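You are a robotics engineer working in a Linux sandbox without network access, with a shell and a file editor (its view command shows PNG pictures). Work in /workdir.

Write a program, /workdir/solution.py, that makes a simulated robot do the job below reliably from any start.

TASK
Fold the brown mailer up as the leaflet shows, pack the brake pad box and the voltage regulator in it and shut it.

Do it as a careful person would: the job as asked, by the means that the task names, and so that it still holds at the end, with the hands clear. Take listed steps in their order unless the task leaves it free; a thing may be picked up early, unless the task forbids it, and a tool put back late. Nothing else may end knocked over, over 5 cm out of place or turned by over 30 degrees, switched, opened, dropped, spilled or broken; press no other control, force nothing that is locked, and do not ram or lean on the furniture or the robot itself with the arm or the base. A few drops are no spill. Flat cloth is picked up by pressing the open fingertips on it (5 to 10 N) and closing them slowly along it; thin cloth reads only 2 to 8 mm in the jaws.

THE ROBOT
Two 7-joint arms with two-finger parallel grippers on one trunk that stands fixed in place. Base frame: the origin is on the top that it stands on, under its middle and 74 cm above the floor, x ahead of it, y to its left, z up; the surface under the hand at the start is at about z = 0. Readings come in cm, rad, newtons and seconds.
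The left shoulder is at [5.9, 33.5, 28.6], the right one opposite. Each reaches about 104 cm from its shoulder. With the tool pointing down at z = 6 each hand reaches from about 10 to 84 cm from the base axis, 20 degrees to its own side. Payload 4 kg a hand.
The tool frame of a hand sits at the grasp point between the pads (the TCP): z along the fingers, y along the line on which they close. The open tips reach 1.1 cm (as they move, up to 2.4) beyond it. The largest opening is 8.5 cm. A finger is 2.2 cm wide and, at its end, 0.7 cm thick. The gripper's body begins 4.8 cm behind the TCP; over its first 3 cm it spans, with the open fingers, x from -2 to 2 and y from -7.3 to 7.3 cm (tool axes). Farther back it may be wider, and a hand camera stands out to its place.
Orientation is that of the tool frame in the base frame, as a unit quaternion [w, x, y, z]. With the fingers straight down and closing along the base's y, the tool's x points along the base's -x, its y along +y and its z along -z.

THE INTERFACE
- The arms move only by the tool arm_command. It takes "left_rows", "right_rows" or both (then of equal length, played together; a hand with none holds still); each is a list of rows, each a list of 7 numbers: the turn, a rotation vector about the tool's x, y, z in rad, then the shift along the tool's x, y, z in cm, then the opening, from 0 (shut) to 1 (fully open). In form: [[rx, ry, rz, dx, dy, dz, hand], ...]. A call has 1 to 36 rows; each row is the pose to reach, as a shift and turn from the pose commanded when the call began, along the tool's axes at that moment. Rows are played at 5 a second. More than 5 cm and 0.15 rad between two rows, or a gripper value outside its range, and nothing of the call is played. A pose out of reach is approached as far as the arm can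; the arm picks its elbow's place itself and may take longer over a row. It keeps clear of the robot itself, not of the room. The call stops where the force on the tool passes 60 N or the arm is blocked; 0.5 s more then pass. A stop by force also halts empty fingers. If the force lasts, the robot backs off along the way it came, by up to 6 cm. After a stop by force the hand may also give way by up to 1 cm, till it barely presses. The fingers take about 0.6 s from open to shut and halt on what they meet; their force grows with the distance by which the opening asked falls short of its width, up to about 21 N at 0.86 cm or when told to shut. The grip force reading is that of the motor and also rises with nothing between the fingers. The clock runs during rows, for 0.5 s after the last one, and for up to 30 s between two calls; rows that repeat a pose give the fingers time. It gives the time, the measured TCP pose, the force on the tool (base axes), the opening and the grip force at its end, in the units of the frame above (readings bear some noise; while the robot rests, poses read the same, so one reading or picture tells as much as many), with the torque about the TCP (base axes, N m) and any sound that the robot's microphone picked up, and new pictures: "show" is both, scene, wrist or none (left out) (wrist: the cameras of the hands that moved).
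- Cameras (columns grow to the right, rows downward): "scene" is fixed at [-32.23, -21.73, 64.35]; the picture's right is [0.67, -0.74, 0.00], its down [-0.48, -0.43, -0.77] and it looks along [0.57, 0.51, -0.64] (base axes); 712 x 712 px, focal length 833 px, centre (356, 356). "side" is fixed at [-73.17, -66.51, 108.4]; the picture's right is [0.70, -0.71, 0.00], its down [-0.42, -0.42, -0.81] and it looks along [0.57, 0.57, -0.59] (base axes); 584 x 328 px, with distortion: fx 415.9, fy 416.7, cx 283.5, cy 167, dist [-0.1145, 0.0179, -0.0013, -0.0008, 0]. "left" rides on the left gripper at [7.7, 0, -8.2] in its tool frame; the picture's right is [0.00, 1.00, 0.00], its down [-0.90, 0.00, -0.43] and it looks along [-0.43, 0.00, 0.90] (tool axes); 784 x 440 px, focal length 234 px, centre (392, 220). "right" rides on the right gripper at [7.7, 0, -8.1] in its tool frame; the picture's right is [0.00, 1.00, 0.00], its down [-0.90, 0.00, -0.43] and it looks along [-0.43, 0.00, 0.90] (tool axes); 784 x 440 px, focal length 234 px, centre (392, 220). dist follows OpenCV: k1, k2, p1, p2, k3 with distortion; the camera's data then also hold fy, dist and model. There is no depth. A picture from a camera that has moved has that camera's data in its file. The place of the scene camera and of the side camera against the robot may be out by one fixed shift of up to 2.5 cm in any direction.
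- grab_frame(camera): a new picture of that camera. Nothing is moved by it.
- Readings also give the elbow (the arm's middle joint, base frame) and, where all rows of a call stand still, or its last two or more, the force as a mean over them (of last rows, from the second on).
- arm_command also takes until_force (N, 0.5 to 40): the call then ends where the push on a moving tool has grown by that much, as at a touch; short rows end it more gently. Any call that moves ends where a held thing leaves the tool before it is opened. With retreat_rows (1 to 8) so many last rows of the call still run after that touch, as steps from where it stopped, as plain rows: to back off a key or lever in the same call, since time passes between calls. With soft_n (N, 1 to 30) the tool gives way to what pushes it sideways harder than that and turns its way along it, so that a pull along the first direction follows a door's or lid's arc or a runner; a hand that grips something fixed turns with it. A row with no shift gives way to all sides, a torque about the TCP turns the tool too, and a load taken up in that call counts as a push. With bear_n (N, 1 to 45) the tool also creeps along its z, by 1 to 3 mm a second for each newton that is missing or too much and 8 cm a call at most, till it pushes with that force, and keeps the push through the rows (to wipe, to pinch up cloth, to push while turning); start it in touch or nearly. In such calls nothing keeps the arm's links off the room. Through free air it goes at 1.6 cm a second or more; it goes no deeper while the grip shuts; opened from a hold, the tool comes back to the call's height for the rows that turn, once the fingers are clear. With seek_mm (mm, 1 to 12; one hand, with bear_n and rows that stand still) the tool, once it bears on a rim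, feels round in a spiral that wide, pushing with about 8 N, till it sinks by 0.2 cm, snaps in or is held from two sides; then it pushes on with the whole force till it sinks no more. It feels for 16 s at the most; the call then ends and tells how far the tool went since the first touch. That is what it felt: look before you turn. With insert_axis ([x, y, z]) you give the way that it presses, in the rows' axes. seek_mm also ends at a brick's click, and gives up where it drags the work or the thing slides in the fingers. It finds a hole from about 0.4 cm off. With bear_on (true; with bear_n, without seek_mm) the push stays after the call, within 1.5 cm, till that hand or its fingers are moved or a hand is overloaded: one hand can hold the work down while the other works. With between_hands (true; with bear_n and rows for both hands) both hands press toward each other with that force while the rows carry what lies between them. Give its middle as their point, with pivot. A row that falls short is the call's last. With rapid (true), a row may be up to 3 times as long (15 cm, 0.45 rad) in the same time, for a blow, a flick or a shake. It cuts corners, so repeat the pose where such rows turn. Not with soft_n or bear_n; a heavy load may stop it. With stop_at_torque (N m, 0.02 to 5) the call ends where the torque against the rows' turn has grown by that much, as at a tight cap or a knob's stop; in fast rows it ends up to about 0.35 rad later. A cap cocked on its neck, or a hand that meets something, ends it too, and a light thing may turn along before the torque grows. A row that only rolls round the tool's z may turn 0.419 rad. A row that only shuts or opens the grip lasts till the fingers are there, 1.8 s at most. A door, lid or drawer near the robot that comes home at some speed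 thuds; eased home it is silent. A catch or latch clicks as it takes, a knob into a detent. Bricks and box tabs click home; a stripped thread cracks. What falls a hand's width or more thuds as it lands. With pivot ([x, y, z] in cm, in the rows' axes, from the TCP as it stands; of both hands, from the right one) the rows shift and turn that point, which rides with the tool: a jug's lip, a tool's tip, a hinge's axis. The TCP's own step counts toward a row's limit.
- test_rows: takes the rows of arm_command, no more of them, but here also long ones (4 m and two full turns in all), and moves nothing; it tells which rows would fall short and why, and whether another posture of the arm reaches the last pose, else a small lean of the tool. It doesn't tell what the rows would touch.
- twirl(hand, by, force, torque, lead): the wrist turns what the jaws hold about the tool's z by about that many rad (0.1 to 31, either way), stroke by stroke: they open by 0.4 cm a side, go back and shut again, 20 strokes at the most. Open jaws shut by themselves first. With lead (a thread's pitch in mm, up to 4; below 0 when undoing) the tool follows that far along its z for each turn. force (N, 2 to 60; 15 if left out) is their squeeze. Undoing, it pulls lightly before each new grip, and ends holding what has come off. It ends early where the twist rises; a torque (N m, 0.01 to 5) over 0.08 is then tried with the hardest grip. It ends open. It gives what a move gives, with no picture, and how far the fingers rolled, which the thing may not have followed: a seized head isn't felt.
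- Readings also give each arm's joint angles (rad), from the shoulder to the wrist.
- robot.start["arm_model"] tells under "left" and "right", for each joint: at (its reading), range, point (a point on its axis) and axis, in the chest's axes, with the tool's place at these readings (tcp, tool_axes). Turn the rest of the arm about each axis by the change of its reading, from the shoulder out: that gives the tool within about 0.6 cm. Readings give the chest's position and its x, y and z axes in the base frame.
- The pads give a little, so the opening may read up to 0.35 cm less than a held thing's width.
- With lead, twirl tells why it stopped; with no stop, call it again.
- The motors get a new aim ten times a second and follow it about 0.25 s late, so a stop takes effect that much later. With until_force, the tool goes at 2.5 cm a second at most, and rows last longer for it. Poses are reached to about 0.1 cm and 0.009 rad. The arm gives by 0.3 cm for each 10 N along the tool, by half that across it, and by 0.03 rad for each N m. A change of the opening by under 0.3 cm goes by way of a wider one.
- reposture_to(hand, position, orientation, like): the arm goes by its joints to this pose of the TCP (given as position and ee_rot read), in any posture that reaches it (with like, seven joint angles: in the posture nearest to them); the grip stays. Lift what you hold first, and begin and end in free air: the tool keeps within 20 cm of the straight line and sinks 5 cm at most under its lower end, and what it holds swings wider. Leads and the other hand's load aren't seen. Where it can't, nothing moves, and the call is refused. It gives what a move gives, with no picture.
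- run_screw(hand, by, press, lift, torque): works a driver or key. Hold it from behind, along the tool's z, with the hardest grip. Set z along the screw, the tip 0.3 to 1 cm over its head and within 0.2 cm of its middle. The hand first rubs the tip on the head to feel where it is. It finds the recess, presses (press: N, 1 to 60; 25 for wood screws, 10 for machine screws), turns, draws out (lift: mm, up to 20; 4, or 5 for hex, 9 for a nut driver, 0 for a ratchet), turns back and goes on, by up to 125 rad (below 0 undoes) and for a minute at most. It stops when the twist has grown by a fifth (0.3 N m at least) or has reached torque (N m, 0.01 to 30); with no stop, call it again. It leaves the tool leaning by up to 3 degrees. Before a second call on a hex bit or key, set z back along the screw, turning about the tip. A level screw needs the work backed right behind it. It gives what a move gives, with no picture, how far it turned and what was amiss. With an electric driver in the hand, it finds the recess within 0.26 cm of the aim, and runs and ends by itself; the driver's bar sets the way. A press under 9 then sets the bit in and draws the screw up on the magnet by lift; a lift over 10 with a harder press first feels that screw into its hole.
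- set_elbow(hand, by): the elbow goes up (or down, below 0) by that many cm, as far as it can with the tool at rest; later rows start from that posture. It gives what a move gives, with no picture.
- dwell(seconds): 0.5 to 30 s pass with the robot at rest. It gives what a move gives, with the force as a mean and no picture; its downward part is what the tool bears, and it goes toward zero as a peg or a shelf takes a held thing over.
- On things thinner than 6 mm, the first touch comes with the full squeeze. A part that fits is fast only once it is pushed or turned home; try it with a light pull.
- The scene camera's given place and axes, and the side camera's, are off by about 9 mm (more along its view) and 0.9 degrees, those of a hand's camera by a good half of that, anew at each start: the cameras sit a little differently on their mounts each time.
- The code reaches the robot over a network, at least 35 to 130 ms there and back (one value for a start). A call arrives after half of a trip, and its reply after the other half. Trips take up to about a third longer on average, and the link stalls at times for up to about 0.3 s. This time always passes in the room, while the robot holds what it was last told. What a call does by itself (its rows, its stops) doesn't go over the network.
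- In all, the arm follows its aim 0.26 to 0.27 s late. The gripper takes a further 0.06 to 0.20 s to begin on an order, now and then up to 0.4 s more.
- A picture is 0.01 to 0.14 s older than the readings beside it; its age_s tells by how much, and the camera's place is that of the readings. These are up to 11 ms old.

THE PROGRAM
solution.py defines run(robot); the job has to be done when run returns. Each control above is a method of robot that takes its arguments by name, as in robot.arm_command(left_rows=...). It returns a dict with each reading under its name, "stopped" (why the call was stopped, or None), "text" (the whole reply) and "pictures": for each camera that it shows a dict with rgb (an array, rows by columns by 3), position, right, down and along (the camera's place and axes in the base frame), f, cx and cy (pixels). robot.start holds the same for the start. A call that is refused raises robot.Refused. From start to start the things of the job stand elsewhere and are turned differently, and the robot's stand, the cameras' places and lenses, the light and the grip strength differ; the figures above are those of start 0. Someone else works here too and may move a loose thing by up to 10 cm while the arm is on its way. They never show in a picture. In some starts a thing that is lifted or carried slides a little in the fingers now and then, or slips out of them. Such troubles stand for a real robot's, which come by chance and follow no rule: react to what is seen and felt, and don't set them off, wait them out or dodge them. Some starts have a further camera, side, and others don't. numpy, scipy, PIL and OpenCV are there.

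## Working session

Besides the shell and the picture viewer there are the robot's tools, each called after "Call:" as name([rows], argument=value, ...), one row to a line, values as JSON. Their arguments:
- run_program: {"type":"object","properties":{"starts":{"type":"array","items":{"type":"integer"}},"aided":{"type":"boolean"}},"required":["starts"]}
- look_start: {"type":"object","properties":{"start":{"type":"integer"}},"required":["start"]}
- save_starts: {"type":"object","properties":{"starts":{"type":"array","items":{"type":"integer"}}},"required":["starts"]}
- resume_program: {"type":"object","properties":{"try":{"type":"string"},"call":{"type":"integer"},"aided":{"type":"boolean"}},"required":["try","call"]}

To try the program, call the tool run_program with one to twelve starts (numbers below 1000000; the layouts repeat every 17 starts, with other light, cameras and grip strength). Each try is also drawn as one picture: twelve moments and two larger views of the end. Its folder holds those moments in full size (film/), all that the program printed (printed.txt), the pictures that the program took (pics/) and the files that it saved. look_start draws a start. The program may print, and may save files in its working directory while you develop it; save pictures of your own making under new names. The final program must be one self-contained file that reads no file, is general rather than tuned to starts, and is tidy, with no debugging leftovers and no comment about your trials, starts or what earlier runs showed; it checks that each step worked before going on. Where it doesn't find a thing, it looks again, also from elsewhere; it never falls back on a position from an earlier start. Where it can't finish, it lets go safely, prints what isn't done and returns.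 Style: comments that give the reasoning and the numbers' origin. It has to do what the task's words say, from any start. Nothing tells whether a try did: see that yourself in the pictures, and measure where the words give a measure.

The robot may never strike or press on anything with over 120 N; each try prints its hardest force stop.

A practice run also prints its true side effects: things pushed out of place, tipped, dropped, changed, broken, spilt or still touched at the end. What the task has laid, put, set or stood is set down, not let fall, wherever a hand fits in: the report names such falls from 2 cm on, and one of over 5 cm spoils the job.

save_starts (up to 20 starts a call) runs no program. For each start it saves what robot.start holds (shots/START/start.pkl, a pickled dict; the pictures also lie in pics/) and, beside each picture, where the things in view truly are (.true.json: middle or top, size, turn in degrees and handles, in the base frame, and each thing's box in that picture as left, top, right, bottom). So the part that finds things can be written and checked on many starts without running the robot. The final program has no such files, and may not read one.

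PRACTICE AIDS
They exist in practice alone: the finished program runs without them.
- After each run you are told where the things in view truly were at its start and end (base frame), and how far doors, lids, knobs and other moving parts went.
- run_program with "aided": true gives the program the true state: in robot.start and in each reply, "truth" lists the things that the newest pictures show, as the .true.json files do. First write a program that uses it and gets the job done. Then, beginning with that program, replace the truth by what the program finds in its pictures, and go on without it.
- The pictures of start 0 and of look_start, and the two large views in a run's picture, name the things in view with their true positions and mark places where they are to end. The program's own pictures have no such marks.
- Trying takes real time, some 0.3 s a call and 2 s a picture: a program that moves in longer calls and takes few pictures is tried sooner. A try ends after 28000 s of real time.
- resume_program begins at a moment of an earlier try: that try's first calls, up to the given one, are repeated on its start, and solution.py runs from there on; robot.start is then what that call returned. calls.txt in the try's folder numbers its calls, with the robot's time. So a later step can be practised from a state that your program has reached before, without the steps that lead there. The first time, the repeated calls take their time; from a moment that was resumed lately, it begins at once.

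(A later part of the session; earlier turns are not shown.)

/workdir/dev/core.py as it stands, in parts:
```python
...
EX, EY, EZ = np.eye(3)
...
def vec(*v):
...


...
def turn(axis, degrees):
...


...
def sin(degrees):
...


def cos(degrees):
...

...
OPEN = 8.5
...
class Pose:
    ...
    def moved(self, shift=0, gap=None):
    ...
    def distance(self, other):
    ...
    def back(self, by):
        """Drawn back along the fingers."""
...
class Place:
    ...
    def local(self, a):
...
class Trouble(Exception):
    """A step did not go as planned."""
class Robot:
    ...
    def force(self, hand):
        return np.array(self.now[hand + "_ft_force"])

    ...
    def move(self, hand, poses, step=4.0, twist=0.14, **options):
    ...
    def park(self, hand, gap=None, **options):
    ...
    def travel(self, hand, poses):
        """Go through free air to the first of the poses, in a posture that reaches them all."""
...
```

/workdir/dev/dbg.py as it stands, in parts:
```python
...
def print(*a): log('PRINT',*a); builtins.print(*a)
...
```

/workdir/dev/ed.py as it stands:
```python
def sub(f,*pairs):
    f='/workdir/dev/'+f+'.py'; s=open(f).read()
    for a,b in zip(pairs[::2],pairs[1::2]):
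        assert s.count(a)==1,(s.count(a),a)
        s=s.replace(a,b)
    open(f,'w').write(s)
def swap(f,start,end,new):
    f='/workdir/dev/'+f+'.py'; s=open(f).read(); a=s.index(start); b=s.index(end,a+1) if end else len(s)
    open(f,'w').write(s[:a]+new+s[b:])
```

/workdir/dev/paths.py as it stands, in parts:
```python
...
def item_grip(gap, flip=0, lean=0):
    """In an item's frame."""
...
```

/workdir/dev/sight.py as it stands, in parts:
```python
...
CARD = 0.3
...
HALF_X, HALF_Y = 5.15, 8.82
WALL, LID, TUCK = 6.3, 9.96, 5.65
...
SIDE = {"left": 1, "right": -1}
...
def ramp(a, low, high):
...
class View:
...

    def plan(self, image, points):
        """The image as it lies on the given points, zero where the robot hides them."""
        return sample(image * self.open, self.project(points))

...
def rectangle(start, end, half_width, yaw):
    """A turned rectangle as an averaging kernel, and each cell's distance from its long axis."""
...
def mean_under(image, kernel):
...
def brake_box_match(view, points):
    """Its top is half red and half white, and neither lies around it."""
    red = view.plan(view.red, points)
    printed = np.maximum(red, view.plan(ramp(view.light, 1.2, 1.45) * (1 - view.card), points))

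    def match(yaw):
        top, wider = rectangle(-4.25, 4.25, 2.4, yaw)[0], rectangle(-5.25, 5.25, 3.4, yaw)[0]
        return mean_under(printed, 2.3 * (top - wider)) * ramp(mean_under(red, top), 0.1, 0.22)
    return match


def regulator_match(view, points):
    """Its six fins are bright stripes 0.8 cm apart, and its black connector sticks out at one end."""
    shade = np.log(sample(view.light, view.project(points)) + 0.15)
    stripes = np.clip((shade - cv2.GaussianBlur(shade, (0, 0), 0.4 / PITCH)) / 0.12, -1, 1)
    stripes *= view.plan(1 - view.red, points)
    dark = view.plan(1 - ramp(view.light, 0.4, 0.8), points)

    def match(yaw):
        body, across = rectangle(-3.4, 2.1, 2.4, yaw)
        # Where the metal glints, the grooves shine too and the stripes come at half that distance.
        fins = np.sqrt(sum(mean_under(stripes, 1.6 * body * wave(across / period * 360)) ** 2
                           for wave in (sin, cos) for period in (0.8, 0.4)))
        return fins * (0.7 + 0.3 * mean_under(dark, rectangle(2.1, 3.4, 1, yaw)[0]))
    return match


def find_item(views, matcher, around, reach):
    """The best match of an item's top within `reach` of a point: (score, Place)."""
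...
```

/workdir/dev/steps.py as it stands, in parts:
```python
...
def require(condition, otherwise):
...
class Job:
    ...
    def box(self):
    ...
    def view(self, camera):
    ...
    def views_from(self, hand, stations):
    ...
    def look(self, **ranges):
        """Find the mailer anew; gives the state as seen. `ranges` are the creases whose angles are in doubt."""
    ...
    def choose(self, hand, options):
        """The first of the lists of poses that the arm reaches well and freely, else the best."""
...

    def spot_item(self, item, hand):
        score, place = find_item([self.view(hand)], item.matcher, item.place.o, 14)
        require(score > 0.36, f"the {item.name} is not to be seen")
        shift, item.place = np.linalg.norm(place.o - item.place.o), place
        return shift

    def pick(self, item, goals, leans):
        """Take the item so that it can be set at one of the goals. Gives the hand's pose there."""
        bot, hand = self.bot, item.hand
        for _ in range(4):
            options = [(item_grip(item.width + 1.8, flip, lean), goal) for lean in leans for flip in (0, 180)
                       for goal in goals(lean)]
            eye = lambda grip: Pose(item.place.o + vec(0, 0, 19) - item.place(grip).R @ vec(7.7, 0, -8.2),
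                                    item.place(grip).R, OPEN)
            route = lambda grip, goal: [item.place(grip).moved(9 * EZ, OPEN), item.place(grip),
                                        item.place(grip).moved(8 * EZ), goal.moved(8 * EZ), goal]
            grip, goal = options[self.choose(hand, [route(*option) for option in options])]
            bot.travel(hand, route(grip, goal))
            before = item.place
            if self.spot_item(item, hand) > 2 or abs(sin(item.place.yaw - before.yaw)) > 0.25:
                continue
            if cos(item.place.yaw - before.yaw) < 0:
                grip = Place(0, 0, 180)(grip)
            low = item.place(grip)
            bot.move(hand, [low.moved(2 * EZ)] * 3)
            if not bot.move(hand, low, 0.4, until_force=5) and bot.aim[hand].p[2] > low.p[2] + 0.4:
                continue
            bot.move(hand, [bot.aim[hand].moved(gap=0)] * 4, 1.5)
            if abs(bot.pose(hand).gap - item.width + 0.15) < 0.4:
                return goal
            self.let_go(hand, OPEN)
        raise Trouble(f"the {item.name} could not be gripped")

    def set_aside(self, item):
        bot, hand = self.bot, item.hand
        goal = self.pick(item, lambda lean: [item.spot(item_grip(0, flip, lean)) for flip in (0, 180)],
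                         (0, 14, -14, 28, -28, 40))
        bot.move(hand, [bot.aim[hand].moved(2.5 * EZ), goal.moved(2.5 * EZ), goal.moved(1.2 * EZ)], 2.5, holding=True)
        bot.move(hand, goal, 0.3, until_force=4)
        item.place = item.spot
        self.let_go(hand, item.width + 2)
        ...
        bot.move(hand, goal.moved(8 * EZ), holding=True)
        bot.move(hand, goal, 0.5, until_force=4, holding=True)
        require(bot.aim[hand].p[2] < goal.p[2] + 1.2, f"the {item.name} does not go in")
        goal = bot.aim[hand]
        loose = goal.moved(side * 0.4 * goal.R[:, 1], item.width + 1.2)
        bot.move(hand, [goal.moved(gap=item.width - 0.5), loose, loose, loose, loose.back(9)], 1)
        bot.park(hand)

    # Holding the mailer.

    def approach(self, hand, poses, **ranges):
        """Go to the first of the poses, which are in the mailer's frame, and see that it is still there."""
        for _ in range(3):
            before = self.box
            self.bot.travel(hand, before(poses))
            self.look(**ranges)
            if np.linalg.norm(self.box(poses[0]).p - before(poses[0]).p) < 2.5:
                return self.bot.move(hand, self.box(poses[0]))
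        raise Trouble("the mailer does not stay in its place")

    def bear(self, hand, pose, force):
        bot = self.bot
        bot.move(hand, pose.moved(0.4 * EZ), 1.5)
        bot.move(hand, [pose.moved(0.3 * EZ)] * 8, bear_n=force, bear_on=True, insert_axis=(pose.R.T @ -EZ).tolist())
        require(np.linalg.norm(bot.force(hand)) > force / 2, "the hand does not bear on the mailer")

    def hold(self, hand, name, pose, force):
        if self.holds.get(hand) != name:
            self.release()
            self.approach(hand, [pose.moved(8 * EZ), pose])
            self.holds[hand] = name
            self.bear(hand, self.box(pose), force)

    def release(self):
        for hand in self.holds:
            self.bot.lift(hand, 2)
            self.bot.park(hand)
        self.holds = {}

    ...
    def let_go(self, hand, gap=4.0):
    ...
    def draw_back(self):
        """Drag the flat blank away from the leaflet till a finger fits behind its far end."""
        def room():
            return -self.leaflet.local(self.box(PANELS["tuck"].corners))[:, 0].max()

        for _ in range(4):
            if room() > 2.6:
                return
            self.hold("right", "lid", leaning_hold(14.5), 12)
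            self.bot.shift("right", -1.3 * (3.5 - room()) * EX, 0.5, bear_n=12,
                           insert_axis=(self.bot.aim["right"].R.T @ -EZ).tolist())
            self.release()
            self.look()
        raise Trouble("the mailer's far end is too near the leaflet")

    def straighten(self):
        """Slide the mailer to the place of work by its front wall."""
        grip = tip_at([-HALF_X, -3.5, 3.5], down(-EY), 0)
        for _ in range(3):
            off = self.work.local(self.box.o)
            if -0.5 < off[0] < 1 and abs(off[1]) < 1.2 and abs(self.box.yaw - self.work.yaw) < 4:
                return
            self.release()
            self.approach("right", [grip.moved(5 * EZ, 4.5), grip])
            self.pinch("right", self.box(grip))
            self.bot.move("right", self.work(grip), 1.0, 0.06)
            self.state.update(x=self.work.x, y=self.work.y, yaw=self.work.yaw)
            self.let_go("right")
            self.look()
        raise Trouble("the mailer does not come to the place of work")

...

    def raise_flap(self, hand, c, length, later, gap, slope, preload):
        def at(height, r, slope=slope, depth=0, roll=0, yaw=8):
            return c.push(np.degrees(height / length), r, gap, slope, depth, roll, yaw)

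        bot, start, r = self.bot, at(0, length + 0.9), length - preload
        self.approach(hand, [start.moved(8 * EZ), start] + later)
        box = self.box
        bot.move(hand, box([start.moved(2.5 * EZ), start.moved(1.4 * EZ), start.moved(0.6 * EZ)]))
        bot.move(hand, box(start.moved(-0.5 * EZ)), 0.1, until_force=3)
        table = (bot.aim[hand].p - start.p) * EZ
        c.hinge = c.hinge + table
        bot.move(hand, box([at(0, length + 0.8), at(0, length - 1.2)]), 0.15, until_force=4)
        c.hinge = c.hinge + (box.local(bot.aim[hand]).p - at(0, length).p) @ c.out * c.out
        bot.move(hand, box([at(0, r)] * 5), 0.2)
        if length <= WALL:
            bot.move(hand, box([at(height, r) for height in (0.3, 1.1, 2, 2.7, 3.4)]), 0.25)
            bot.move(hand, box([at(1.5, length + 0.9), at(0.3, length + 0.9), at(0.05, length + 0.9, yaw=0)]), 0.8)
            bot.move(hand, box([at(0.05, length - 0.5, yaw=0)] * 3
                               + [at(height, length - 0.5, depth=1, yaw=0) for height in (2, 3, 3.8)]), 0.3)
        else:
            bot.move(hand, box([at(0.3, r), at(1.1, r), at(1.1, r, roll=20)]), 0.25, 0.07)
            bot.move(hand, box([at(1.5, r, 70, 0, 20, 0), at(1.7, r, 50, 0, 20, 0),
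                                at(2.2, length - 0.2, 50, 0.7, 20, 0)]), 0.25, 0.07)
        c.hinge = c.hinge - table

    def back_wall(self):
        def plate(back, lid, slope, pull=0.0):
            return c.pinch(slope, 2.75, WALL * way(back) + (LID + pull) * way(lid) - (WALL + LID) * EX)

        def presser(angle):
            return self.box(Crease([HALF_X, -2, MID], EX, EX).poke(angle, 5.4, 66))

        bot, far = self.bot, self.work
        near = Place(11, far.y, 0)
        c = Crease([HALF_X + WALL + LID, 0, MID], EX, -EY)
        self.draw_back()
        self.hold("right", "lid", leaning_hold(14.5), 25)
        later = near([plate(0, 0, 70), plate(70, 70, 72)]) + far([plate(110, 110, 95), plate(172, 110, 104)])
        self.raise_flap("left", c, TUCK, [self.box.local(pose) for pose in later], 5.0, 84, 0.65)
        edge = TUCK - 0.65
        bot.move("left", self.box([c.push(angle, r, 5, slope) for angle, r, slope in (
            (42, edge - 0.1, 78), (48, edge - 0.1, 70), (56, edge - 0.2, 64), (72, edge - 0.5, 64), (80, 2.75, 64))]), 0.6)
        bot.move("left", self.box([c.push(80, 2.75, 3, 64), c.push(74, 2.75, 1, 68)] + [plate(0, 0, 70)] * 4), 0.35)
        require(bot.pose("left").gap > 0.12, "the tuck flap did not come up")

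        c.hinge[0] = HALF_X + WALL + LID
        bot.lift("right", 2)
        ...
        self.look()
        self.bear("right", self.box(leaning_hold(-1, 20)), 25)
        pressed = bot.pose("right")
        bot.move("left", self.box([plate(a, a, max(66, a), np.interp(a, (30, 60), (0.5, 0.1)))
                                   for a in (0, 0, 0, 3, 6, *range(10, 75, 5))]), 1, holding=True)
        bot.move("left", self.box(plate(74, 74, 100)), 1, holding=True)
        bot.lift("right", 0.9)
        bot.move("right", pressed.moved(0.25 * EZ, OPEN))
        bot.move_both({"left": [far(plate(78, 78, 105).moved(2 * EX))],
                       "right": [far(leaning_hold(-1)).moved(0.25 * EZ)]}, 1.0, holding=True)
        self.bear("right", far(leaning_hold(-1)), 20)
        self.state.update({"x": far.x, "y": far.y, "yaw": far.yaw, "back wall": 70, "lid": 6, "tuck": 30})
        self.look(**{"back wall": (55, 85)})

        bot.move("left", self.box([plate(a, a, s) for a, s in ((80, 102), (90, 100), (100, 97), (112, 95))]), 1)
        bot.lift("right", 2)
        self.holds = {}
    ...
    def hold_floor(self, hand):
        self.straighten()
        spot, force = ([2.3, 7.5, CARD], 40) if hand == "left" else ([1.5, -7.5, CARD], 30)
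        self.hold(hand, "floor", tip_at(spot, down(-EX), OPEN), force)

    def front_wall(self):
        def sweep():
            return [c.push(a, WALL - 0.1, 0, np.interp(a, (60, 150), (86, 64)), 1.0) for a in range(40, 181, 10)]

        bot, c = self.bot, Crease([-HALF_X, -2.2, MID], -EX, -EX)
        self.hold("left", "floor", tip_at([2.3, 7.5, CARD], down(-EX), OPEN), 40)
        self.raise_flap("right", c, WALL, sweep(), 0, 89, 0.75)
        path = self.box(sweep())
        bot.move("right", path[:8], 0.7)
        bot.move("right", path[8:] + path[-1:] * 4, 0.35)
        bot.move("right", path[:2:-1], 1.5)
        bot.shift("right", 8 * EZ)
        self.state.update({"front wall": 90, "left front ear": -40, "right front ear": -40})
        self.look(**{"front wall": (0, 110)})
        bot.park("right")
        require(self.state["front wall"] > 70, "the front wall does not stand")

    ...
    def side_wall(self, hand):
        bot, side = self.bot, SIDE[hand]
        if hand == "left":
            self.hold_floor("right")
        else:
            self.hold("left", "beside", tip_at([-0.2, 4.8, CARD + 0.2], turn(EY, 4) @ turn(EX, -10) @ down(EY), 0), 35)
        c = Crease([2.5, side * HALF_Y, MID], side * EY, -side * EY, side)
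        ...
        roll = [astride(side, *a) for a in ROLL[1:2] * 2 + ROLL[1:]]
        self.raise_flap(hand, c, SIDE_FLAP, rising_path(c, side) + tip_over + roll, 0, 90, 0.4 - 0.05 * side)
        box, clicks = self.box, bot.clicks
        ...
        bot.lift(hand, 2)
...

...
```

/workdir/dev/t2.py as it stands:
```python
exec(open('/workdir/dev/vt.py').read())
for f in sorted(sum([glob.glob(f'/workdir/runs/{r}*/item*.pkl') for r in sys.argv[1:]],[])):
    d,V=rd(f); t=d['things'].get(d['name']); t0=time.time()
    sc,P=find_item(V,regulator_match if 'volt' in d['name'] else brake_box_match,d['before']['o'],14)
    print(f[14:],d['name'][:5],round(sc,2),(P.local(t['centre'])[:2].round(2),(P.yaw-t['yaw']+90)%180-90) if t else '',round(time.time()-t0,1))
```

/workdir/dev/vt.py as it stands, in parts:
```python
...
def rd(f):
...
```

```bash
cd /workdir/dev && grep -h -A5 "^edge" ../runs/03[0-4]*/log.txt | grep -E "^edge|go" | cut -c1-95; python3 - <<'E'
from ed import *
sub('sight','''    dark = view.plan(1 - ramp(view.light, 0.4, 0.8), points)
''','''    dark = view.plan((1 - ramp(view.light, 0.4, 0.8)) * (1 - view.red), points)
    bright = view.plan(ramp(view.light, 1.05, 1.25), points)
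''')
swap('sight','        # Where the metal glints','    return match','''        fins = np.hypot(*(mean_under(stripes, 1.6 * body * wave(across / 0.8 * 360)) for wave in (sin, cos)))
        # Where the metal glints, the grooves shine too and the body is one bright patch.
        glint = mean_under(bright, 2 * (rectangle(-3.4, 2.1, 2.2, yaw)[0] - rectangle(-4.4, 3.1, 3.2, yaw)[0]))
        connector = mean_under(dark, rectangle(2.1, 3.4, 1, yaw)[0])
        return 0.7 * fins + connector * (0.3 * fins + 0.4 * np.maximum(glint, 0))
''')
E
python3 t2.py 043 044 | grep volt; cat > t3.py <<'E'
exec(open('/workdir/dev/vt.py').read())
for f in sorted(glob.glob('/workdir/runs/04[34]*/survey*.pkl'))[:5]:
    d,V=rd(f); t=d['things']['voltage regulator']
    print(f[14:26],*[f"{sc:.2f}({np.linalg.norm(P.local(t['centre'])[:2]):.1f})" for v in V[1:] for sc,P in [find_item([v],regulator_match,(28,25),30)]])
E
python3 t3.py
```

```text
edge 0.06 z 0.0
 go l 465.4 [30.9 40.4  2.5] err [0.04 0.3  0.1 ] 0.011 F [-1.8, 8.3, 0.2] w 0.03 other [ 0. -0
 go l 468.2 [31.6 40.3  3.2] err [-0.03  0.22  0.09] 0.009 F [-0.8, 6.9, 0.3] w 0.03 other [ 0.
 go l 471.6 [31.9 40.8  2.5] err [0.1  0.26 0.09] 0.004 F [0.3, 2.6, 1.6] w 0.03 other [ 0. -0.
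edge 0.2 z 0.0
 go r 583.9 [30.  -5.7  2.4] err [-0.05 -0.35  0.02] 0.014 F [0.7, -9.3, 2.3] w 0.0 other [ 0. 
 go r 586.7 [30.8 -5.8  3.1] err [-0.02 -0.33  0.04] 0.008 F [-0.2, -6.7, 1.0] w 0.0 other [ 0.
 go r 590.0 [31.  -6.   2.6] err [ 0.02 -0.01  0.1 ] 0.004 F [-0.3, -2.9, 2.6] w 0.0 other [0. 
043_start10/item0022.pkl volta 0.61 (array([-0.15,  0.2 ]), np.float64(-1.0)) 1.0
043_start3/item0022.pkl volta 0.79 (array([0.06, 0.12]), np.float64(1.0)) 0.9
043_start4/item0022.pkl volta 0.32 (array([-0.03,  0.12]), np.float64(-1.0)) 0.8
043_start7/item0022.pkl volta 0.62 (array([-0. , -0.2]), np.float64(0.0)) 0.9
044_start4/item0022.pkl volta 0.3 (array([0.06, 0.22]), np.float64(0.0)) 0.9
044_start7/item0022.pkl volta 0.63 (array([-0.06, -0.09]), np.float64(0.0)) 0.9
044_start7/item0030.pkl volta 0.52 (array([0.09, 0.05]), np.float64(-1.0)) 0.8
044_start7/item0034.pkl volta 0.58 (array([ 0.03, -0.12]), np.float64(0.0)) 0.9
044_start9/item0022.pkl volta 0.67 (array([ 0.02, -0.16]), np.float64(0.0)) 0.9
043_start10/ 0.65(0.4) 0.19(38.5) 0.27(50.0) 0.62(0.2) 0.81(0.5)
043_start3/s 0.37(35.7) 0.22(19.8) 0.68(0.2) 0.81(0.3) 0.55(0.6)
043_start4/s 0.68(2.3) 0.19(29.1) 0.24(58.2) 0.52(1.3) 0.47(0.9)
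043_start7/s 0.76(1.1) 0.24(39.8) 0.22(36.5) 0.52(0.3) 0.95(0.4)
044_start4/s 0.68(1.4) 0.19(28.8) 0.26(58.0) 0.52(1.3) 0.47(0.8)
```

```bash
cd /workdir/dev && python3 - <<'E'
from ed import *
sub('core','''        return np.array(self.now[hand + "_ft_force"])''','''        return np.array(self.now.get(hand + "_mean force", self.now[hand + "_ft_force"]))''')
sub('sight','''    def plan(self, image, points):''','''    def relative(self, hand, local):
        """Put the view into the frame in which the hand, now at the pose `hand`, has the pose `local`."""
        R = local.R @ hand.R.T
        self.eye, self.axes = local.p + R @ (self.eye - hand.p), self.axes @ R.T
        return self

    def plan(self, image, points):''')
swap('steps','    def raise_flap(','    def back_wall(','''    def raise_flap(self, hand, c, length, later, gap, slope, preload):
        def at(height, r, slope=slope, depth=0, roll=0, yaw=8):
            return self.box(c.push(np.degrees(height / length), r, gap, slope, depth, roll, yaw))

        def push():
            return bot.force(hand) @ self.box.R @ c.out

        def catch_edge(force):
            c.hinge = hinge
            start = at(0, length + 0.9)
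            bot.move(hand, [start.moved(1.8 * EZ), start.moved(1.1 * EZ), start.moved(0.6 * EZ)])
            bot.move(hand, start.moved(-0.5 * EZ), 0.1, until_force=3)
            c.hinge = c.hinge + (bot.aim[hand].p - start.p) * EZ
            bot.move(hand, [at(0, length + 0.8), at(0, length - 1.2)], 0.15, until_force=5)
            r = length + (bot.aim[hand].p - at(0, length).p) @ self.box.R @ c.out - 0.03 * force
            for _ in range(5):
                bot.move(hand, [at(0, r)] * 5, 0.2)
                if push() > force - 1.2:
                    break
                r -= 0.055 * (force - push())
            c.hinge = c.hinge + (bot.pose(hand).p - at(0, length).p) @ self.box.R @ c.out * c.out
            return r - (c.hinge - hinge) @ c.out

        bot, hinge, short = self.bot, c.hinge, length <= WALL
        start = self.box.local(at(0, length + 0.9))
        self.approach(hand, [start.moved(8 * EZ), start] + later)
        for more in (0, 0, 2, -1, 3, 1):
            r = catch_edge(preload + more)
            if short:
                bot.move(hand, [at(0.3, r), at(1.1, r)] + [at(1.9, r)] * 3, 0.4)
            else:
                bot.move(hand, [at(0.3, r), at(1.1, r)] + [at(1.1, r, roll=20)] * 3, 0.25, 0.07)
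            if push() > 3:
                break
        else:
            raise Trouble("the flap's edge slips off the finger")
        if short:
            bot.move(hand, [at(2.7, r), at(3.4, r)], 0.3)
            bot.move(hand, [at(1.5, length + 0.9), at(0.3, length + 0.9), at(0.05, length + 0.9, yaw=0)], 0.8)
            bot.move(hand, [at(0.05, length - 0.5, yaw=0)] * 3
                     + [at(height, length - 0.5, depth=1, yaw=0) for height in (2, 3, 3.8)], 0.3)
        else:
            bot.move(hand, [at(1.5, r, 70, 0, 20, 0), at(1.7, r, 50, 0, 20, 0), at(2.2, length - 0.2, 50, 0.7, 20, 0)],
                     0.25, 0.07)
        c.hinge = c.hinge * [1, 1, 0] + hinge * EZ

''')
sub('steps','5.0, 84, 0.65)','5.0, 84, 9)','0, 89, 0.75)','0, 89, 11)','0, 90, 0.4 - 0.05 * side)','0, 90, 8.5)')
swap('steps','    def spot_item(','    # Holding the mailer.','''    def spot_item(self, item, hand):
        """Find the item from the hand over it; where that fails, from higher up and from all round."""
        last = item.place
        for shift in ((0, 0, 0), (5, 0, 9), (0, 8, 0), (0, -16, 0)):
            if any(shift):
                self.bot.move(hand, [self.bot.aim[hand].moved(vec(*shift))] * 3)
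            score, place = find_item([self.view(hand)], item.matcher, last.o, 20 if any(shift) else 12)
            if score > (0.25 if np.linalg.norm(place.o - last.o) < 3 else 0.42):
                item.place = place
                return not any(shift) and np.linalg.norm(place.o - last.o) < 2 and abs(sin(place.yaw - last.yaw)) < 0.25
        item.place = None
        raise Trouble(f"the {item.name} is not to be seen")

    def search_item(self, item):
        y = self.work.y
        views = (self.views_from("right", [(24, y - 22, -EY), (26, y - 4, -EY)])
                 + self.views_from("left", [(33, y + 8, -EX), (31, y + 26, -EX)]))
        score, place = find_item(views, item.matcher, self.work.o, 40)
        require(score > 0.42, f"the {item.name} is not to be seen")
        item.place = place

    def pick(self, item, goals, leans):
        """Take the item so that it can be set at one of the goals. Gives the hand's pose there."""
        def route(grip, goal):
            low = item.place(grip)
            return [low.moved(9 * EZ, OPEN), low, low.moved(8 * EZ), goal.moved(8 * EZ), goal]

        bot, hand = self.bot, item.hand
        if item.place is None:
            self.search_item(item)
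        for _ in range(6):
            options = [(item_grip(item.width + 1.8, flip, lean), goal) for lean in leans for flip in (0, 180)
                       for goal in goals(lean)]
            grip, goal = options[self.choose(hand, [route(*option) for option in options])]
            bot.travel(hand, route(grip, goal))
            yaw = item.place.yaw
            if not self.spot_item(item, hand):
                continue
            low = item.place(Place(0, 0, 180 * (cos(item.place.yaw - yaw) < 0))(grip))
            bot.move(hand, [low.moved(2 * EZ)] * 3)
            bot.move(hand, low, 0.4, until_force=5)
            if bot.aim[hand].p[2] < low.p[2] + 0.4:
                bot.move(hand, [bot.aim[hand].moved(gap=0)] * 4, 1.5)
                if abs(bot.pose(hand).gap - item.width) < 0.4:
                    item.place = None
                    return goal
            self.let_go(hand, OPEN)
        raise Trouble(f"the {item.name} could not be gripped")

    def set_down(self, item, goal, height):
        bot, hand = self.bot, item.hand
        up = bot.aim[hand].moved(EZ * max(0, goal.p[2] + height - bot.aim[hand].p[2]))
        bot.move(hand, [up, goal.moved(height * EZ), goal.moved(1.5 * EZ)], 2.5, holding=True)
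        bot.move(hand, goal, 0.3, until_force=4)
        item.place = item.spot
        self.let_go(hand, item.width + 2)

    def set_aside(self, item):
        self.set_down(item, self.pick(item, lambda lean: [item.spot(item_grip(0, flip, lean)) for flip in (0, 180)],
                                      (0, 14, -14, 28, -28, 40)), 2.5)

    def pack(self, item):
        bot, hand, side = self.bot, item.hand, SIDE[item.hand]
        self.release()
        grip, tilt = item_grip(0), turn(side * EX, 22)
        inside = Pose(vec(0.3, side * 1.5, CARD + 0.05) + tilt @ (grip.p + side * item.width / 2 * EY), tilt @ grip.R, 0)
        self.pick(item, lambda lean: [self.box(inside)], [0])
        bot.move(hand, [bot.aim[hand].moved(10 * EZ)] + [self.box(inside).moved(9 * EZ)] * 3, 2.5, holding=True)
        self.look()
        goal = self.box(inside.moved(-self.slid(item) * EX))
        bot.move(hand, [goal.moved(8 * EZ)] * 3, holding=True)
        bot.move(hand, goal, 0.5, until_force=4, holding=True)
        require(bot.aim[hand].p[2] < goal.p[2] + 1.2, f"the {item.name} does not go in")
        goal = bot.aim[hand]
        loose = goal.moved(side * 0.4 * goal.R[:, 1], item.width + 1.2)
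        bot.move(hand, [goal.moved(gap=item.width - 0.5), loose, loose, loose, loose.back(9)], 1)
        item.place = Place(*self.box([0.3, side * 3.6, 0])[:2], self.box.yaw)
        bot.move(hand, [item.place(item_grip(OPEN)).moved(vec(6, 0, 19))] * 3)
        self.spot_item(item, hand)
        bot.park(hand)
        require((abs(self.box.local(item.place.o)) < [HALF_X, HALF_Y, 1]).all(), f"the {item.name} is not in the mailer")

    def slid(self, item):
        """How far the held item sits off the middle of the fingers, along its length."""
        view = self.view(item.hand).relative(self.bot.pose(item.hand), item_grip(0))
        score, place = find_item([view], item.matcher, (0, 0), 1)
        return place.x if score > 0.2 and abs(place.y) < 0.6 and 0.35 < abs(place.x) < 3 else 0

''')
sub('steps','''        bot.move(hand, [item.place(item_grip(OPEN)).moved(vec(6, 0, 19))] * 3)''','''        bot.move(hand, [item.place(item_grip(OPEN)).moved(vec(2, 0, 12))] * 3)''',
'''        bot.move(hand, pose.moved(0.4 * EZ), 1.5)
''','''        bot.move(hand, pose.moved(0.4 * EZ), 0.5, until_force=6)
        require(bot.aim[hand].p[2] < pose.p[2] + 1.2, "something is in the way of the hand")
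''',
'''            self.look(**ranges)
''','''            self.look(**ranges)
            for other, pose in self.holds.items():
                require(self.box(pose).distance(self.bot.pose(other)) < 2.5, "the mailer has moved under the hand")
''')
swap('steps','    def hold(','    def release(','''    def hold(self, hand, pose, force):
        if hand not in self.holds or self.holds[hand].distance(pose) > 0:
            self.release()
            self.approach(hand, [pose.moved(8 * EZ), pose])
            self.holds[hand] = pose
            self.bear(hand, self.box(pose), force)

''')
s=open('steps.py').read()
for k in ('"lid", leaning','"floor", tip_at','"beside", tip_at'): s=s.replace(k,k.split(', ')[1])
open('steps.py','w').write(s)
sub('steps','plate(78, 78, 105).moved(2 * EX)','plate(78, 78, 105).moved(2.5 * EX)','-0.5 < off[0] < 1','-0.6 < off[0] < 1')
E
./B o
```

```text
(no output)
```

Call:
run_program(starts=[7,9,4], aided=true)

```text
start 7: the program crashed; ended at 738 s after 269 calls; force stops 0; side effects: none; picture: runs/045_start7/film.png
truly, at the start (base frame, cm): brown mailer middle [9.0, 14.6, 0.2], turned -91.0 degrees; brake pad box middle [27.0, -3.2, 0.9], turned -22.0 degrees; brown mailer inside top [9.4, 14.6, 0.3], turned -91.0 degrees; voltage regulator middle [26.6, 44.3, 0.9], turned 151.0 degrees; mailer leaflet middle [50.0, 21.8, 13.3], turned -89.0 degrees; brown mailer tuck flap middle [33.2, 14.2, 0.2], turned to -0.0 degrees (shut 90.0, open 0.0); brown mailer right lid wing middle [25.3, 4.3, 0.2], turned to 0.0 degrees (shut 90.0, open 0.0); brown mailer lid middle [25.5, 14.3, 0.2], turned to -0.0 degrees (shut 90.0, open 0.0); brown mailer left lid wing middle [25.6, 24.3, 0.2], turned to 0.0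 degrees (shut 90.0, open 0.0); brown mailer back wall middle [17.3, 14.5, 0.2], turned to -0.0 degrees (shut 90.0, open 0.0); brown mailer right back ear middle [17.0, 3.7, 0.2], turned to 0.0 degrees (shut 90.0, open 0.0); red plug middle [23.2, -11.4, 0.7], turned -90.0 degrees; brown mailer left back ear middle [17.4, 25.2, 0.2], turned to 0.0 degrees (shut 90.0, open 0.0); red plug middle [23.2, -16.6, 0.7], turned -90.0 degrees; blue plug middle [23.2, -19.9, 0.7], turned -90.0 degrees
truly, at the end (base frame, cm): brown mailer middle [28.3, 17.9, 0.2], turned -89.0 degrees; brake pad box middle [34.1, -11.6, 0.9], turned 1.0 degrees; brown mailer inside top [28.7, 17.9, 0.3], turned -89.0 degrees; voltage regulator middle [29.3, 21.7, 1.2], turned -180.0 degrees; brown mailer lid middle [36.2, 18.0, 10.9], turned to -21.0 degrees (shut 90.0, open 0.0); brown mailer back wall middle [33.7, 18.0, 3.3], turned to 84.8 degrees (shut 90.0, open 0.0); brown mailer right wall top middle [28.4, 9.4, 6.4], turned to 93.7 degrees (shut 90.0, open 0.0); brown mailer left wall top middle [28.2, 26.4, 6.4], turned to 94.1 degrees (shut 90.0, open 0.0); brown mailer front wall middle [22.8, 17.9, 3.3], turned to 84.9 degrees (shut 90.0, open 0.0); brown mailer tuck flap middle [39.5, 18.0, 18.0], turned to 3.9 degrees (shut 90.0, open 0.0); brown mailer right inner wall middle [28.4, 9.8, 3.3], turned to 85.6 degrees (shut 90.0, open 0.0); brown mailer right lid wing middle [36.3, 8.0, 10.9], turned to -0.4 degrees (shut 90.0, open 0.0); brown mailer left inner wall middle [28.2, 26.1, 3.3], turned to 85.2 degrees (shut 90.0, open 0.0); brown mailer right back ear middle [31.5, 9.4, 3.4], turned to 89.4 degrees (shut 90.0, open 0.0); brown mailer right outer wall middle [28.4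, 9.1, 3.3], turned to 89.5 degrees (shut 90.0, open 0.0); brown mailer left lid wing middle [36.1, 28.0, 10.9], turned to -0.2 degrees (shut 90.0, open 0.0)
truly, parts that move: brown mailer tuck flap turns from 90 (shut) to 0 (open) degrees: -0 at the start, -27.8 to 74 on the way, 3.9 at the end; brown mailer right lid wing turns from 90 (shut) to 0 (open) degrees: 0 at the start, -0.4 to 0.2 on the way, -0.4 at the end; brown mailer lid turns from 90 (shut) to 0 (open) degrees: -0 at the start, -46.2 to 7.6 on the way, -21 at the end; brown mailer left lid wing turns from 90 (shut) to 0 (open) degrees: 0 at the start, -0.2 to 0.2 on the way, -0.2 at the end; brown mailer back wall turns from 90 (shut) to 0 (open) degrees: -0 at the start, -0.1 to 159.4 on the way, 84.8 at the end; brown mailer right back ear turns from 90 (shut) to 0 (open) degrees: 0 at the start, -63.6 to 172 on the way, 89.4 at the end; brown mailer left back ear turns from 90 (shut) to 0 (open) degrees: 0 at the start, -63.6 to 172 on the way, 89.4 at the end; brown mailer left inner wall turns from 90 (shut) to 0 (open) degrees: -0 at the start, -0 to 108.3 on the way, 85.2 at the end
Traceback (most recent call last):
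  File "solution.py", line 1433, in run
    try: _f(Counted(robot))
         ~~^^^^^^^^^^^^^^^^
  File "solution.py", line 1301, in run
    step()
    ~~~~^^
  File "solution.py", line 967, in pack
    item.place = Place(*self.box([0.3, side * 3.6, 0])[:2], self.box.yaw)
                        ~~~~~~~~^^^^^^^^^^^^^^^^^^^^^^
  File "solution.py", line 83, in __call__
    return [self(b) for b in a]
            ~~~~^^^
  File "solution.py", line 84, in __call__
    return self.o + np.asarray(a, float) @ self.R.T
                    ~~~~~~~~~~~~~~~~~~~~~^~~~~~~~~~
ValueError: matmul: Input operand 0 does not have enough dimensions (has 0, gufunc core with signature (n?,k),(k,m?)->(n?,m?) requires 1)

start 9: the program crashed; ended at 738 s after 290 calls; force stops 0; side effects: none; picture: runs/045_start9/film.png
truly, at the start (base frame, cm): brown mailer middle [12.9, 14.8, 0.2], turned -90.0 degrees; brake pad box middle [31.0, -4.5, 0.9], turned -25.0 degrees; brown mailer inside top [13.3, 14.8, 0.3], turned -90.0 degrees; voltage regulator middle [25.4, 40.0, 0.9], turned -47.0 degrees; mailer leaflet middle [50.4, 16.1, 13.3], turned -87.0 degrees; brown mailer right lid wing middle [29.3, 4.7, 0.2], turned to 0.0 degrees (shut 90.0, open 0.0); brown mailer tuck flap middle [37.1, 14.7, 0.2], turned to -0.0 degrees (shut 90.0, open 0.0); brown mailer lid middle [29.4, 14.7, 0.2], turned to -0.0 degrees (shut 90.0, open 0.0); brown mailer right back ear middle [21.1, 4.0, 0.2], turned to 0.0 degrees (shut 90.0, open 0.0); red plug middle [23.2, -11.4, 0.7], turned -90.0 degrees; red plug middle [23.2, -16.6, 0.7], turned -90.0 degrees; brown mailer back wall middle [21.3, 14.8, 0.2], turned to -0.0 degrees (shut 90.0, open 0.0); blue plug middle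 [23.2, -19.9, 0.7], turned -90.0 degrees; brown mailer right wall top middle [12.9, -0.7, 0.2], turned to -0.0 degrees (shut 90.0, open 0.0); brown mailer right outer wall middle [12.9, 2.8, 0.2], turned to -0.0 degrees (shut 90.0, open 0.0); brown mailer right inner wall middle [12.9, -4.1, 0.2], turned to -0.0 degrees (shut 90.0, open 0.0)
truly, at the end (base frame, cm): brown mailer middle [27.9, 18.3, 0.2], turned -89.0 degrees; brake pad box middle [42.5, -13.9, 0.9], turned 0.0 degrees; brown mailer inside top [28.3, 18.3, 0.3], turned -89.0 degrees; voltage regulator middle [28.5, 21.7, 1.2], turned 0.0 degrees; brown mailer lid middle [35.8, 18.3, 10.9], turned to -20.9 degrees (shut 90.0, open 0.0); brown mailer right wall top middle [28.0, 9.7, 6.4], turned to 93.2 degrees (shut 90.0, open 0.0); brown mailer back wall middle [33.3, 18.3, 3.3], turned to 84.7 degrees (shut 90.0, open 0.0); brown mailer front wall middle [22.5, 18.2, 3.3], turned to 84.7 degrees (shut 90.0, open 0.0); brown mailer left wall top middle [27.8, 26.8, 6.4], turned to 93.5 degrees (shut 90.0, open 0.0); brown mailer right inner wall middle [28.0, 10.1, 3.4], turned to 86.1 degrees (shut 90.0, open 0.0); brown mailer right outer wall middle [28.0, 9.4, 3.3], turned to 89.5 degrees (shut 90.0, open 0.0); brown mailer right lid wing middle [35.9, 8.3, 10.9], turned to -0.2 degrees (shut 90.0, open 0.0); brown mailer tuck flap middle [39.1, 18.4, 18.0], turned to 3.9 degrees (shut 90.0, open 0.0); brown mailer right back ear middle [31.2, 9.8, 3.4], turned to 89.4 degrees (shut 90.0, open 0.0); brown mailer left inner wall middle [27.8, 26.4, 3.3], turned to 85.9 degrees (shut 90.0, open 0.0); brown mailer right front ear middle [24.8, 9.7, 3.4], turned to 89.4 degrees (shut 90.0, open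 0.0)
truly, parts that move: brown mailer right lid wing turns from 90 (shut) to 0 (open) degrees: 0 at the start, -0.2 to 0.3 on the way, -0.2 at the end; brown mailer tuck flap turns from 90 (shut) to 0 (open) degrees: -0 at the start, -28.6 to 75.5 on the way, 3.9 at the end; brown mailer lid turns from 90 (shut) to 0 (open) degrees: -0 at the start, -45.5 to 8.3 on the way, -20.9 at the end; brown mailer right back ear turns from 90 (shut) to 0 (open) degrees: 0 at the start, -59.5 to 172 on the way, 89.4 at the end; brown mailer back wall turns from 90 (shut) to 0 (open) degrees: -0 at the start, -0.1 to 158.4 on the way, 84.7 at the end; brown mailer right wall top turns from 90 (shut) to 0 (open) degrees: -0 at the start, -0 to 93.7 on the way, 93.2 at the end; brown mailer right outer wall turns from 90 (shut) to 0 (open) degrees: -0 at the start, -0 to 91.1 on the way, 89.5 at the end; brown mailer right inner wall turns from 90 (shut) to 0 (open) degrees: -0 at the start, -0 to 109.3 on the way, 86.1 at the end
Traceback (most recent call last):
  File "solution.py", line 1433, in run
    try: _f(Counted(robot))
         ~~^^^^^^^^^^^^^^^^
  File "solution.py", line 1301, in run
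    step()
    ~~~~^^
  File "solution.py", line 967, in pack
    item.place = Place(*self.box([0.3, side * 3.6, 0])[:2], self.box.yaw)
                        ~~~~~~~~^^^^^^^^^^^^^^^^^^^^^^
  File "solution.py", line 83, in __call__
    return [self(b) for b in a]
            ~~~~^^^
  File "solution.py", line 84, in __call__
    return self.o + np.asarray(a, float) @ self.R.T
                    ~~~~~~~~~~~~~~~~~~~~~^~~~~~~~~~
ValueError: matmul: Input operand 0 does not have enough dimensions (has 0, gufunc core with signature (n?,k),(k,m?)->(n?,m?) requires 1)

start 4: the program ran to its end; ended at 580 s after 220 calls; force stops 0; side effects: returns is still touched; returns right side is still touched; picture: runs/045_start4/film.png
truly, at the start (base frame, cm): brown mailer middle [9.7, 16.7, 0.2], turned -92.0 degrees; brake pad box middle [33.2, -3.6, 0.9], turned -15.0 degrees; brown mailer inside top [10.1, 16.7, 0.3], turned -92.0 degrees; voltage regulator middle [19.3, 44.9, 0.9], turned 132.0 degrees; mailer leaflet middle [51.4, 15.0, 13.3], turned -85.0 degrees; brown mailer tuck flap middle [33.9, 16.0, 0.2], turned to -0.0 degrees (shut 90.0, open 0.0); brown mailer right lid wing middle [25.8, 6.2, 0.2], turned to 0.0 degrees (shut 90.0, open 0.0); brown mailer lid middle [26.1, 16.2, 0.2], turned to -0.0 degrees (shut 90.0, open 0.0); red plug middle [23.2, -6.4, 0.7], turned -90.0 degrees; brown mailer right back ear middle [17.5, 5.7, 0.2], turned to 0.0 degrees (shut 90.0, open 0.0); brown mailer back wall middle [18.0, 16.4, 0.2], turned to -0.0 degrees (shut 90.0, open 0.0); red plug middle [23.2, -11.6, 0.7], turned -90.0 degrees; brown mailer left lid wing middle [26.4, 26.2, 0.2], turned to 0.0 degrees (shut 90.0, open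 0.0); blue plug middle [23.2, -14.9, 0.7], turned -90.0 degrees; brown mailer right outer wall middle [9.3, 4.7, 0.2], turned to -0.0 degrees (shut 90.0, open 0.0); brown mailer right wall top middle [9.2, 1.2, 0.2], turned to -0.0 degrees (shut 90.0, open 0.0)
truly, at the end (base frame, cm): brown mailer middle [28.1, 18.8, 0.2], turned -89.0 degrees; brake pad box middle [34.3, -11.5, 0.9], turned 0.0 degrees; brown mailer inside top [28.5, 18.8, 0.3], turned -89.0 degrees; voltage regulator middle [33.9, 46.5, 0.9], turned 180.0 degrees; brown mailer right back ear middle [31.6, 10.1, 3.4], turned to 82.2 degrees (shut 90.0, open 0.0); brown mailer right outer wall middle [28.4, 6.8, 0.1], turned to -0.0 degrees (shut 90.0, open 0.0); brown mailer right front ear middle [25.1, 9.9, 3.4], turned to 82.0 degrees (shut 90.0, open 0.0); brown mailer right wall top middle [28.4, 3.3, 0.2], turned to 0.4 degrees (shut 90.0, open 0.0); brown mailer back wall middle [33.7, 18.9, 3.3], turned to 81.9 degrees (shut 90.0, open 0.0); brown mailer front wall middle [22.6, 18.7, 3.3], turned to 84.7 degrees (shut 90.0, open 0.0); brown mailer right inner wall middle [28.5, -0.1, 0.2], turned to -0.0 degrees (shut 90.0, open 0.0); brown mailer right lid wing middle [36.8, 9.0, 10.7], turned to -0.4 degrees (shut 90.0, open 0.0); brown mailer lid middle [36.6, 19.0, 10.8], turned to -21.1 degrees (shut 90.0, open 0.0); brown mailer left inner wall middle [27.9, 26.9, 3.6], turned to 109.2 degrees (shut 90.0, open 0.0); brown mailer left back ear middle [31.2, 27.4, 3.4], turned to 89.5 degrees (shut 90.0, open 0.0); brown mailer left outer wall middle [27.9, 27.6, 3.3], turned to 89.8 degrees (shut 90.0, open 0.0)
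truly, parts that move: brown mailer tuck flap turns from 90 (shut) to 0 (open) degrees: -0 at the start, -28.9 to 76.4 on the way, 4.4 at the end; brown mailer right lid wing turns from 90 (shut) to 0 (open) degrees: 0 at the start, -0.4 to 0.2 on the way, -0.4 at the end; brown mailer lid turns from 90 (shut) to 0 (open) degrees: -0 at the start, -46 to 8.8 on the way, -21.1 at the end; brown mailer right back ear turns from 90 (shut) to 0 (open) degrees: 0 at the start, -62.2 to 172 on the way, 82.2 at the end; brown mailer back wall turns from 90 (shut) to 0 (open) degrees: -0 at the start, -0.1 to 159.5 on the way, 81.9 at the end; brown mailer left lid wing turns from 90 (shut) to 0 (open) degrees: 0 at the start, -0.7 to 0.2 on the way, -0.6 at the end; brown mailer right outer wall turns from 90 (shut) to 0 (open) degrees: -0 at the start, -0 to 0.5 on the way, -0 at the end; brown mailer right wall top turns from 90 (shut) to 0 (open) degrees: -0 at the start, -0 to 0.4 on the way, 0.4 at the end
the left side wall's tab did not click home
```

```bash
cd /workdir/dev; ./L
```

```text
== 045_start4
 steps 0 19 29 39 104 138 149 161 184 196 | worst looks [(0.21, '202'), (0.21, '73'), (0.36, '85')] [(0.65, '85'), (0.77, '190'), (0.83, '155')]
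PRINT the left side wall's tab did not click home
END 220 923 F=85 B=82 L=-21 T=4 lFe=90 rFe=82 lBe=90 rBe=82 lO=90 lT=69 lI=109 rO=-0 rT=0 rI=-0 lW=-1 rW=-0 x=28 y=19 yaw=1
== 045_start7
 steps 0 19 29 39 104 137 148 160 183 195 219 252 | worst looks [(0.28, '85'), (0.29, '189'), (0.31, '177')] [(0.64, '85'), (0.7, '201'), (0.71, '177')]
Traceback (most recent call last):
ValueError: matmul: Input operand 0 does not have enough dimensions (has 0, gufunc core with signature (n?,k),(k,m?)->(n?,m?) requires 1)
END 269 1130 F=85 B=85 L=-21 T=4 lFe=89 rFe=89 lBe=89 rBe=89 lO=90 lT=94 lI=85 rO=90 rT=94 rI=86 lW=-0 rW=-0 x=28 y=18 yaw=1
== 045_start9
 steps 0 19 29 39 124 157 168 181 204 216 239 273 | worst looks [(0.22, '68'), (0.25, '93'), (0.33, '105')] [(0.64, '105'), (0.76, '210'), (0.77, '174')]
Traceback (most recent call last):
ValueError: matmul: Input operand 0 does not have enough dimensions (has 0, gufunc core with signature (n?,k),(k,m?)->(n?,m?) requires 1)
END 290 1135 F=85 B=85 L=-21 T=4 lFe=89 rFe=89 lBe=89 rBe=89 lO=90 lT=94 lI=86 rO=90 rT=93 rI=86 lW=-0 rW=-0 x=28 y=18 yaw=1
```

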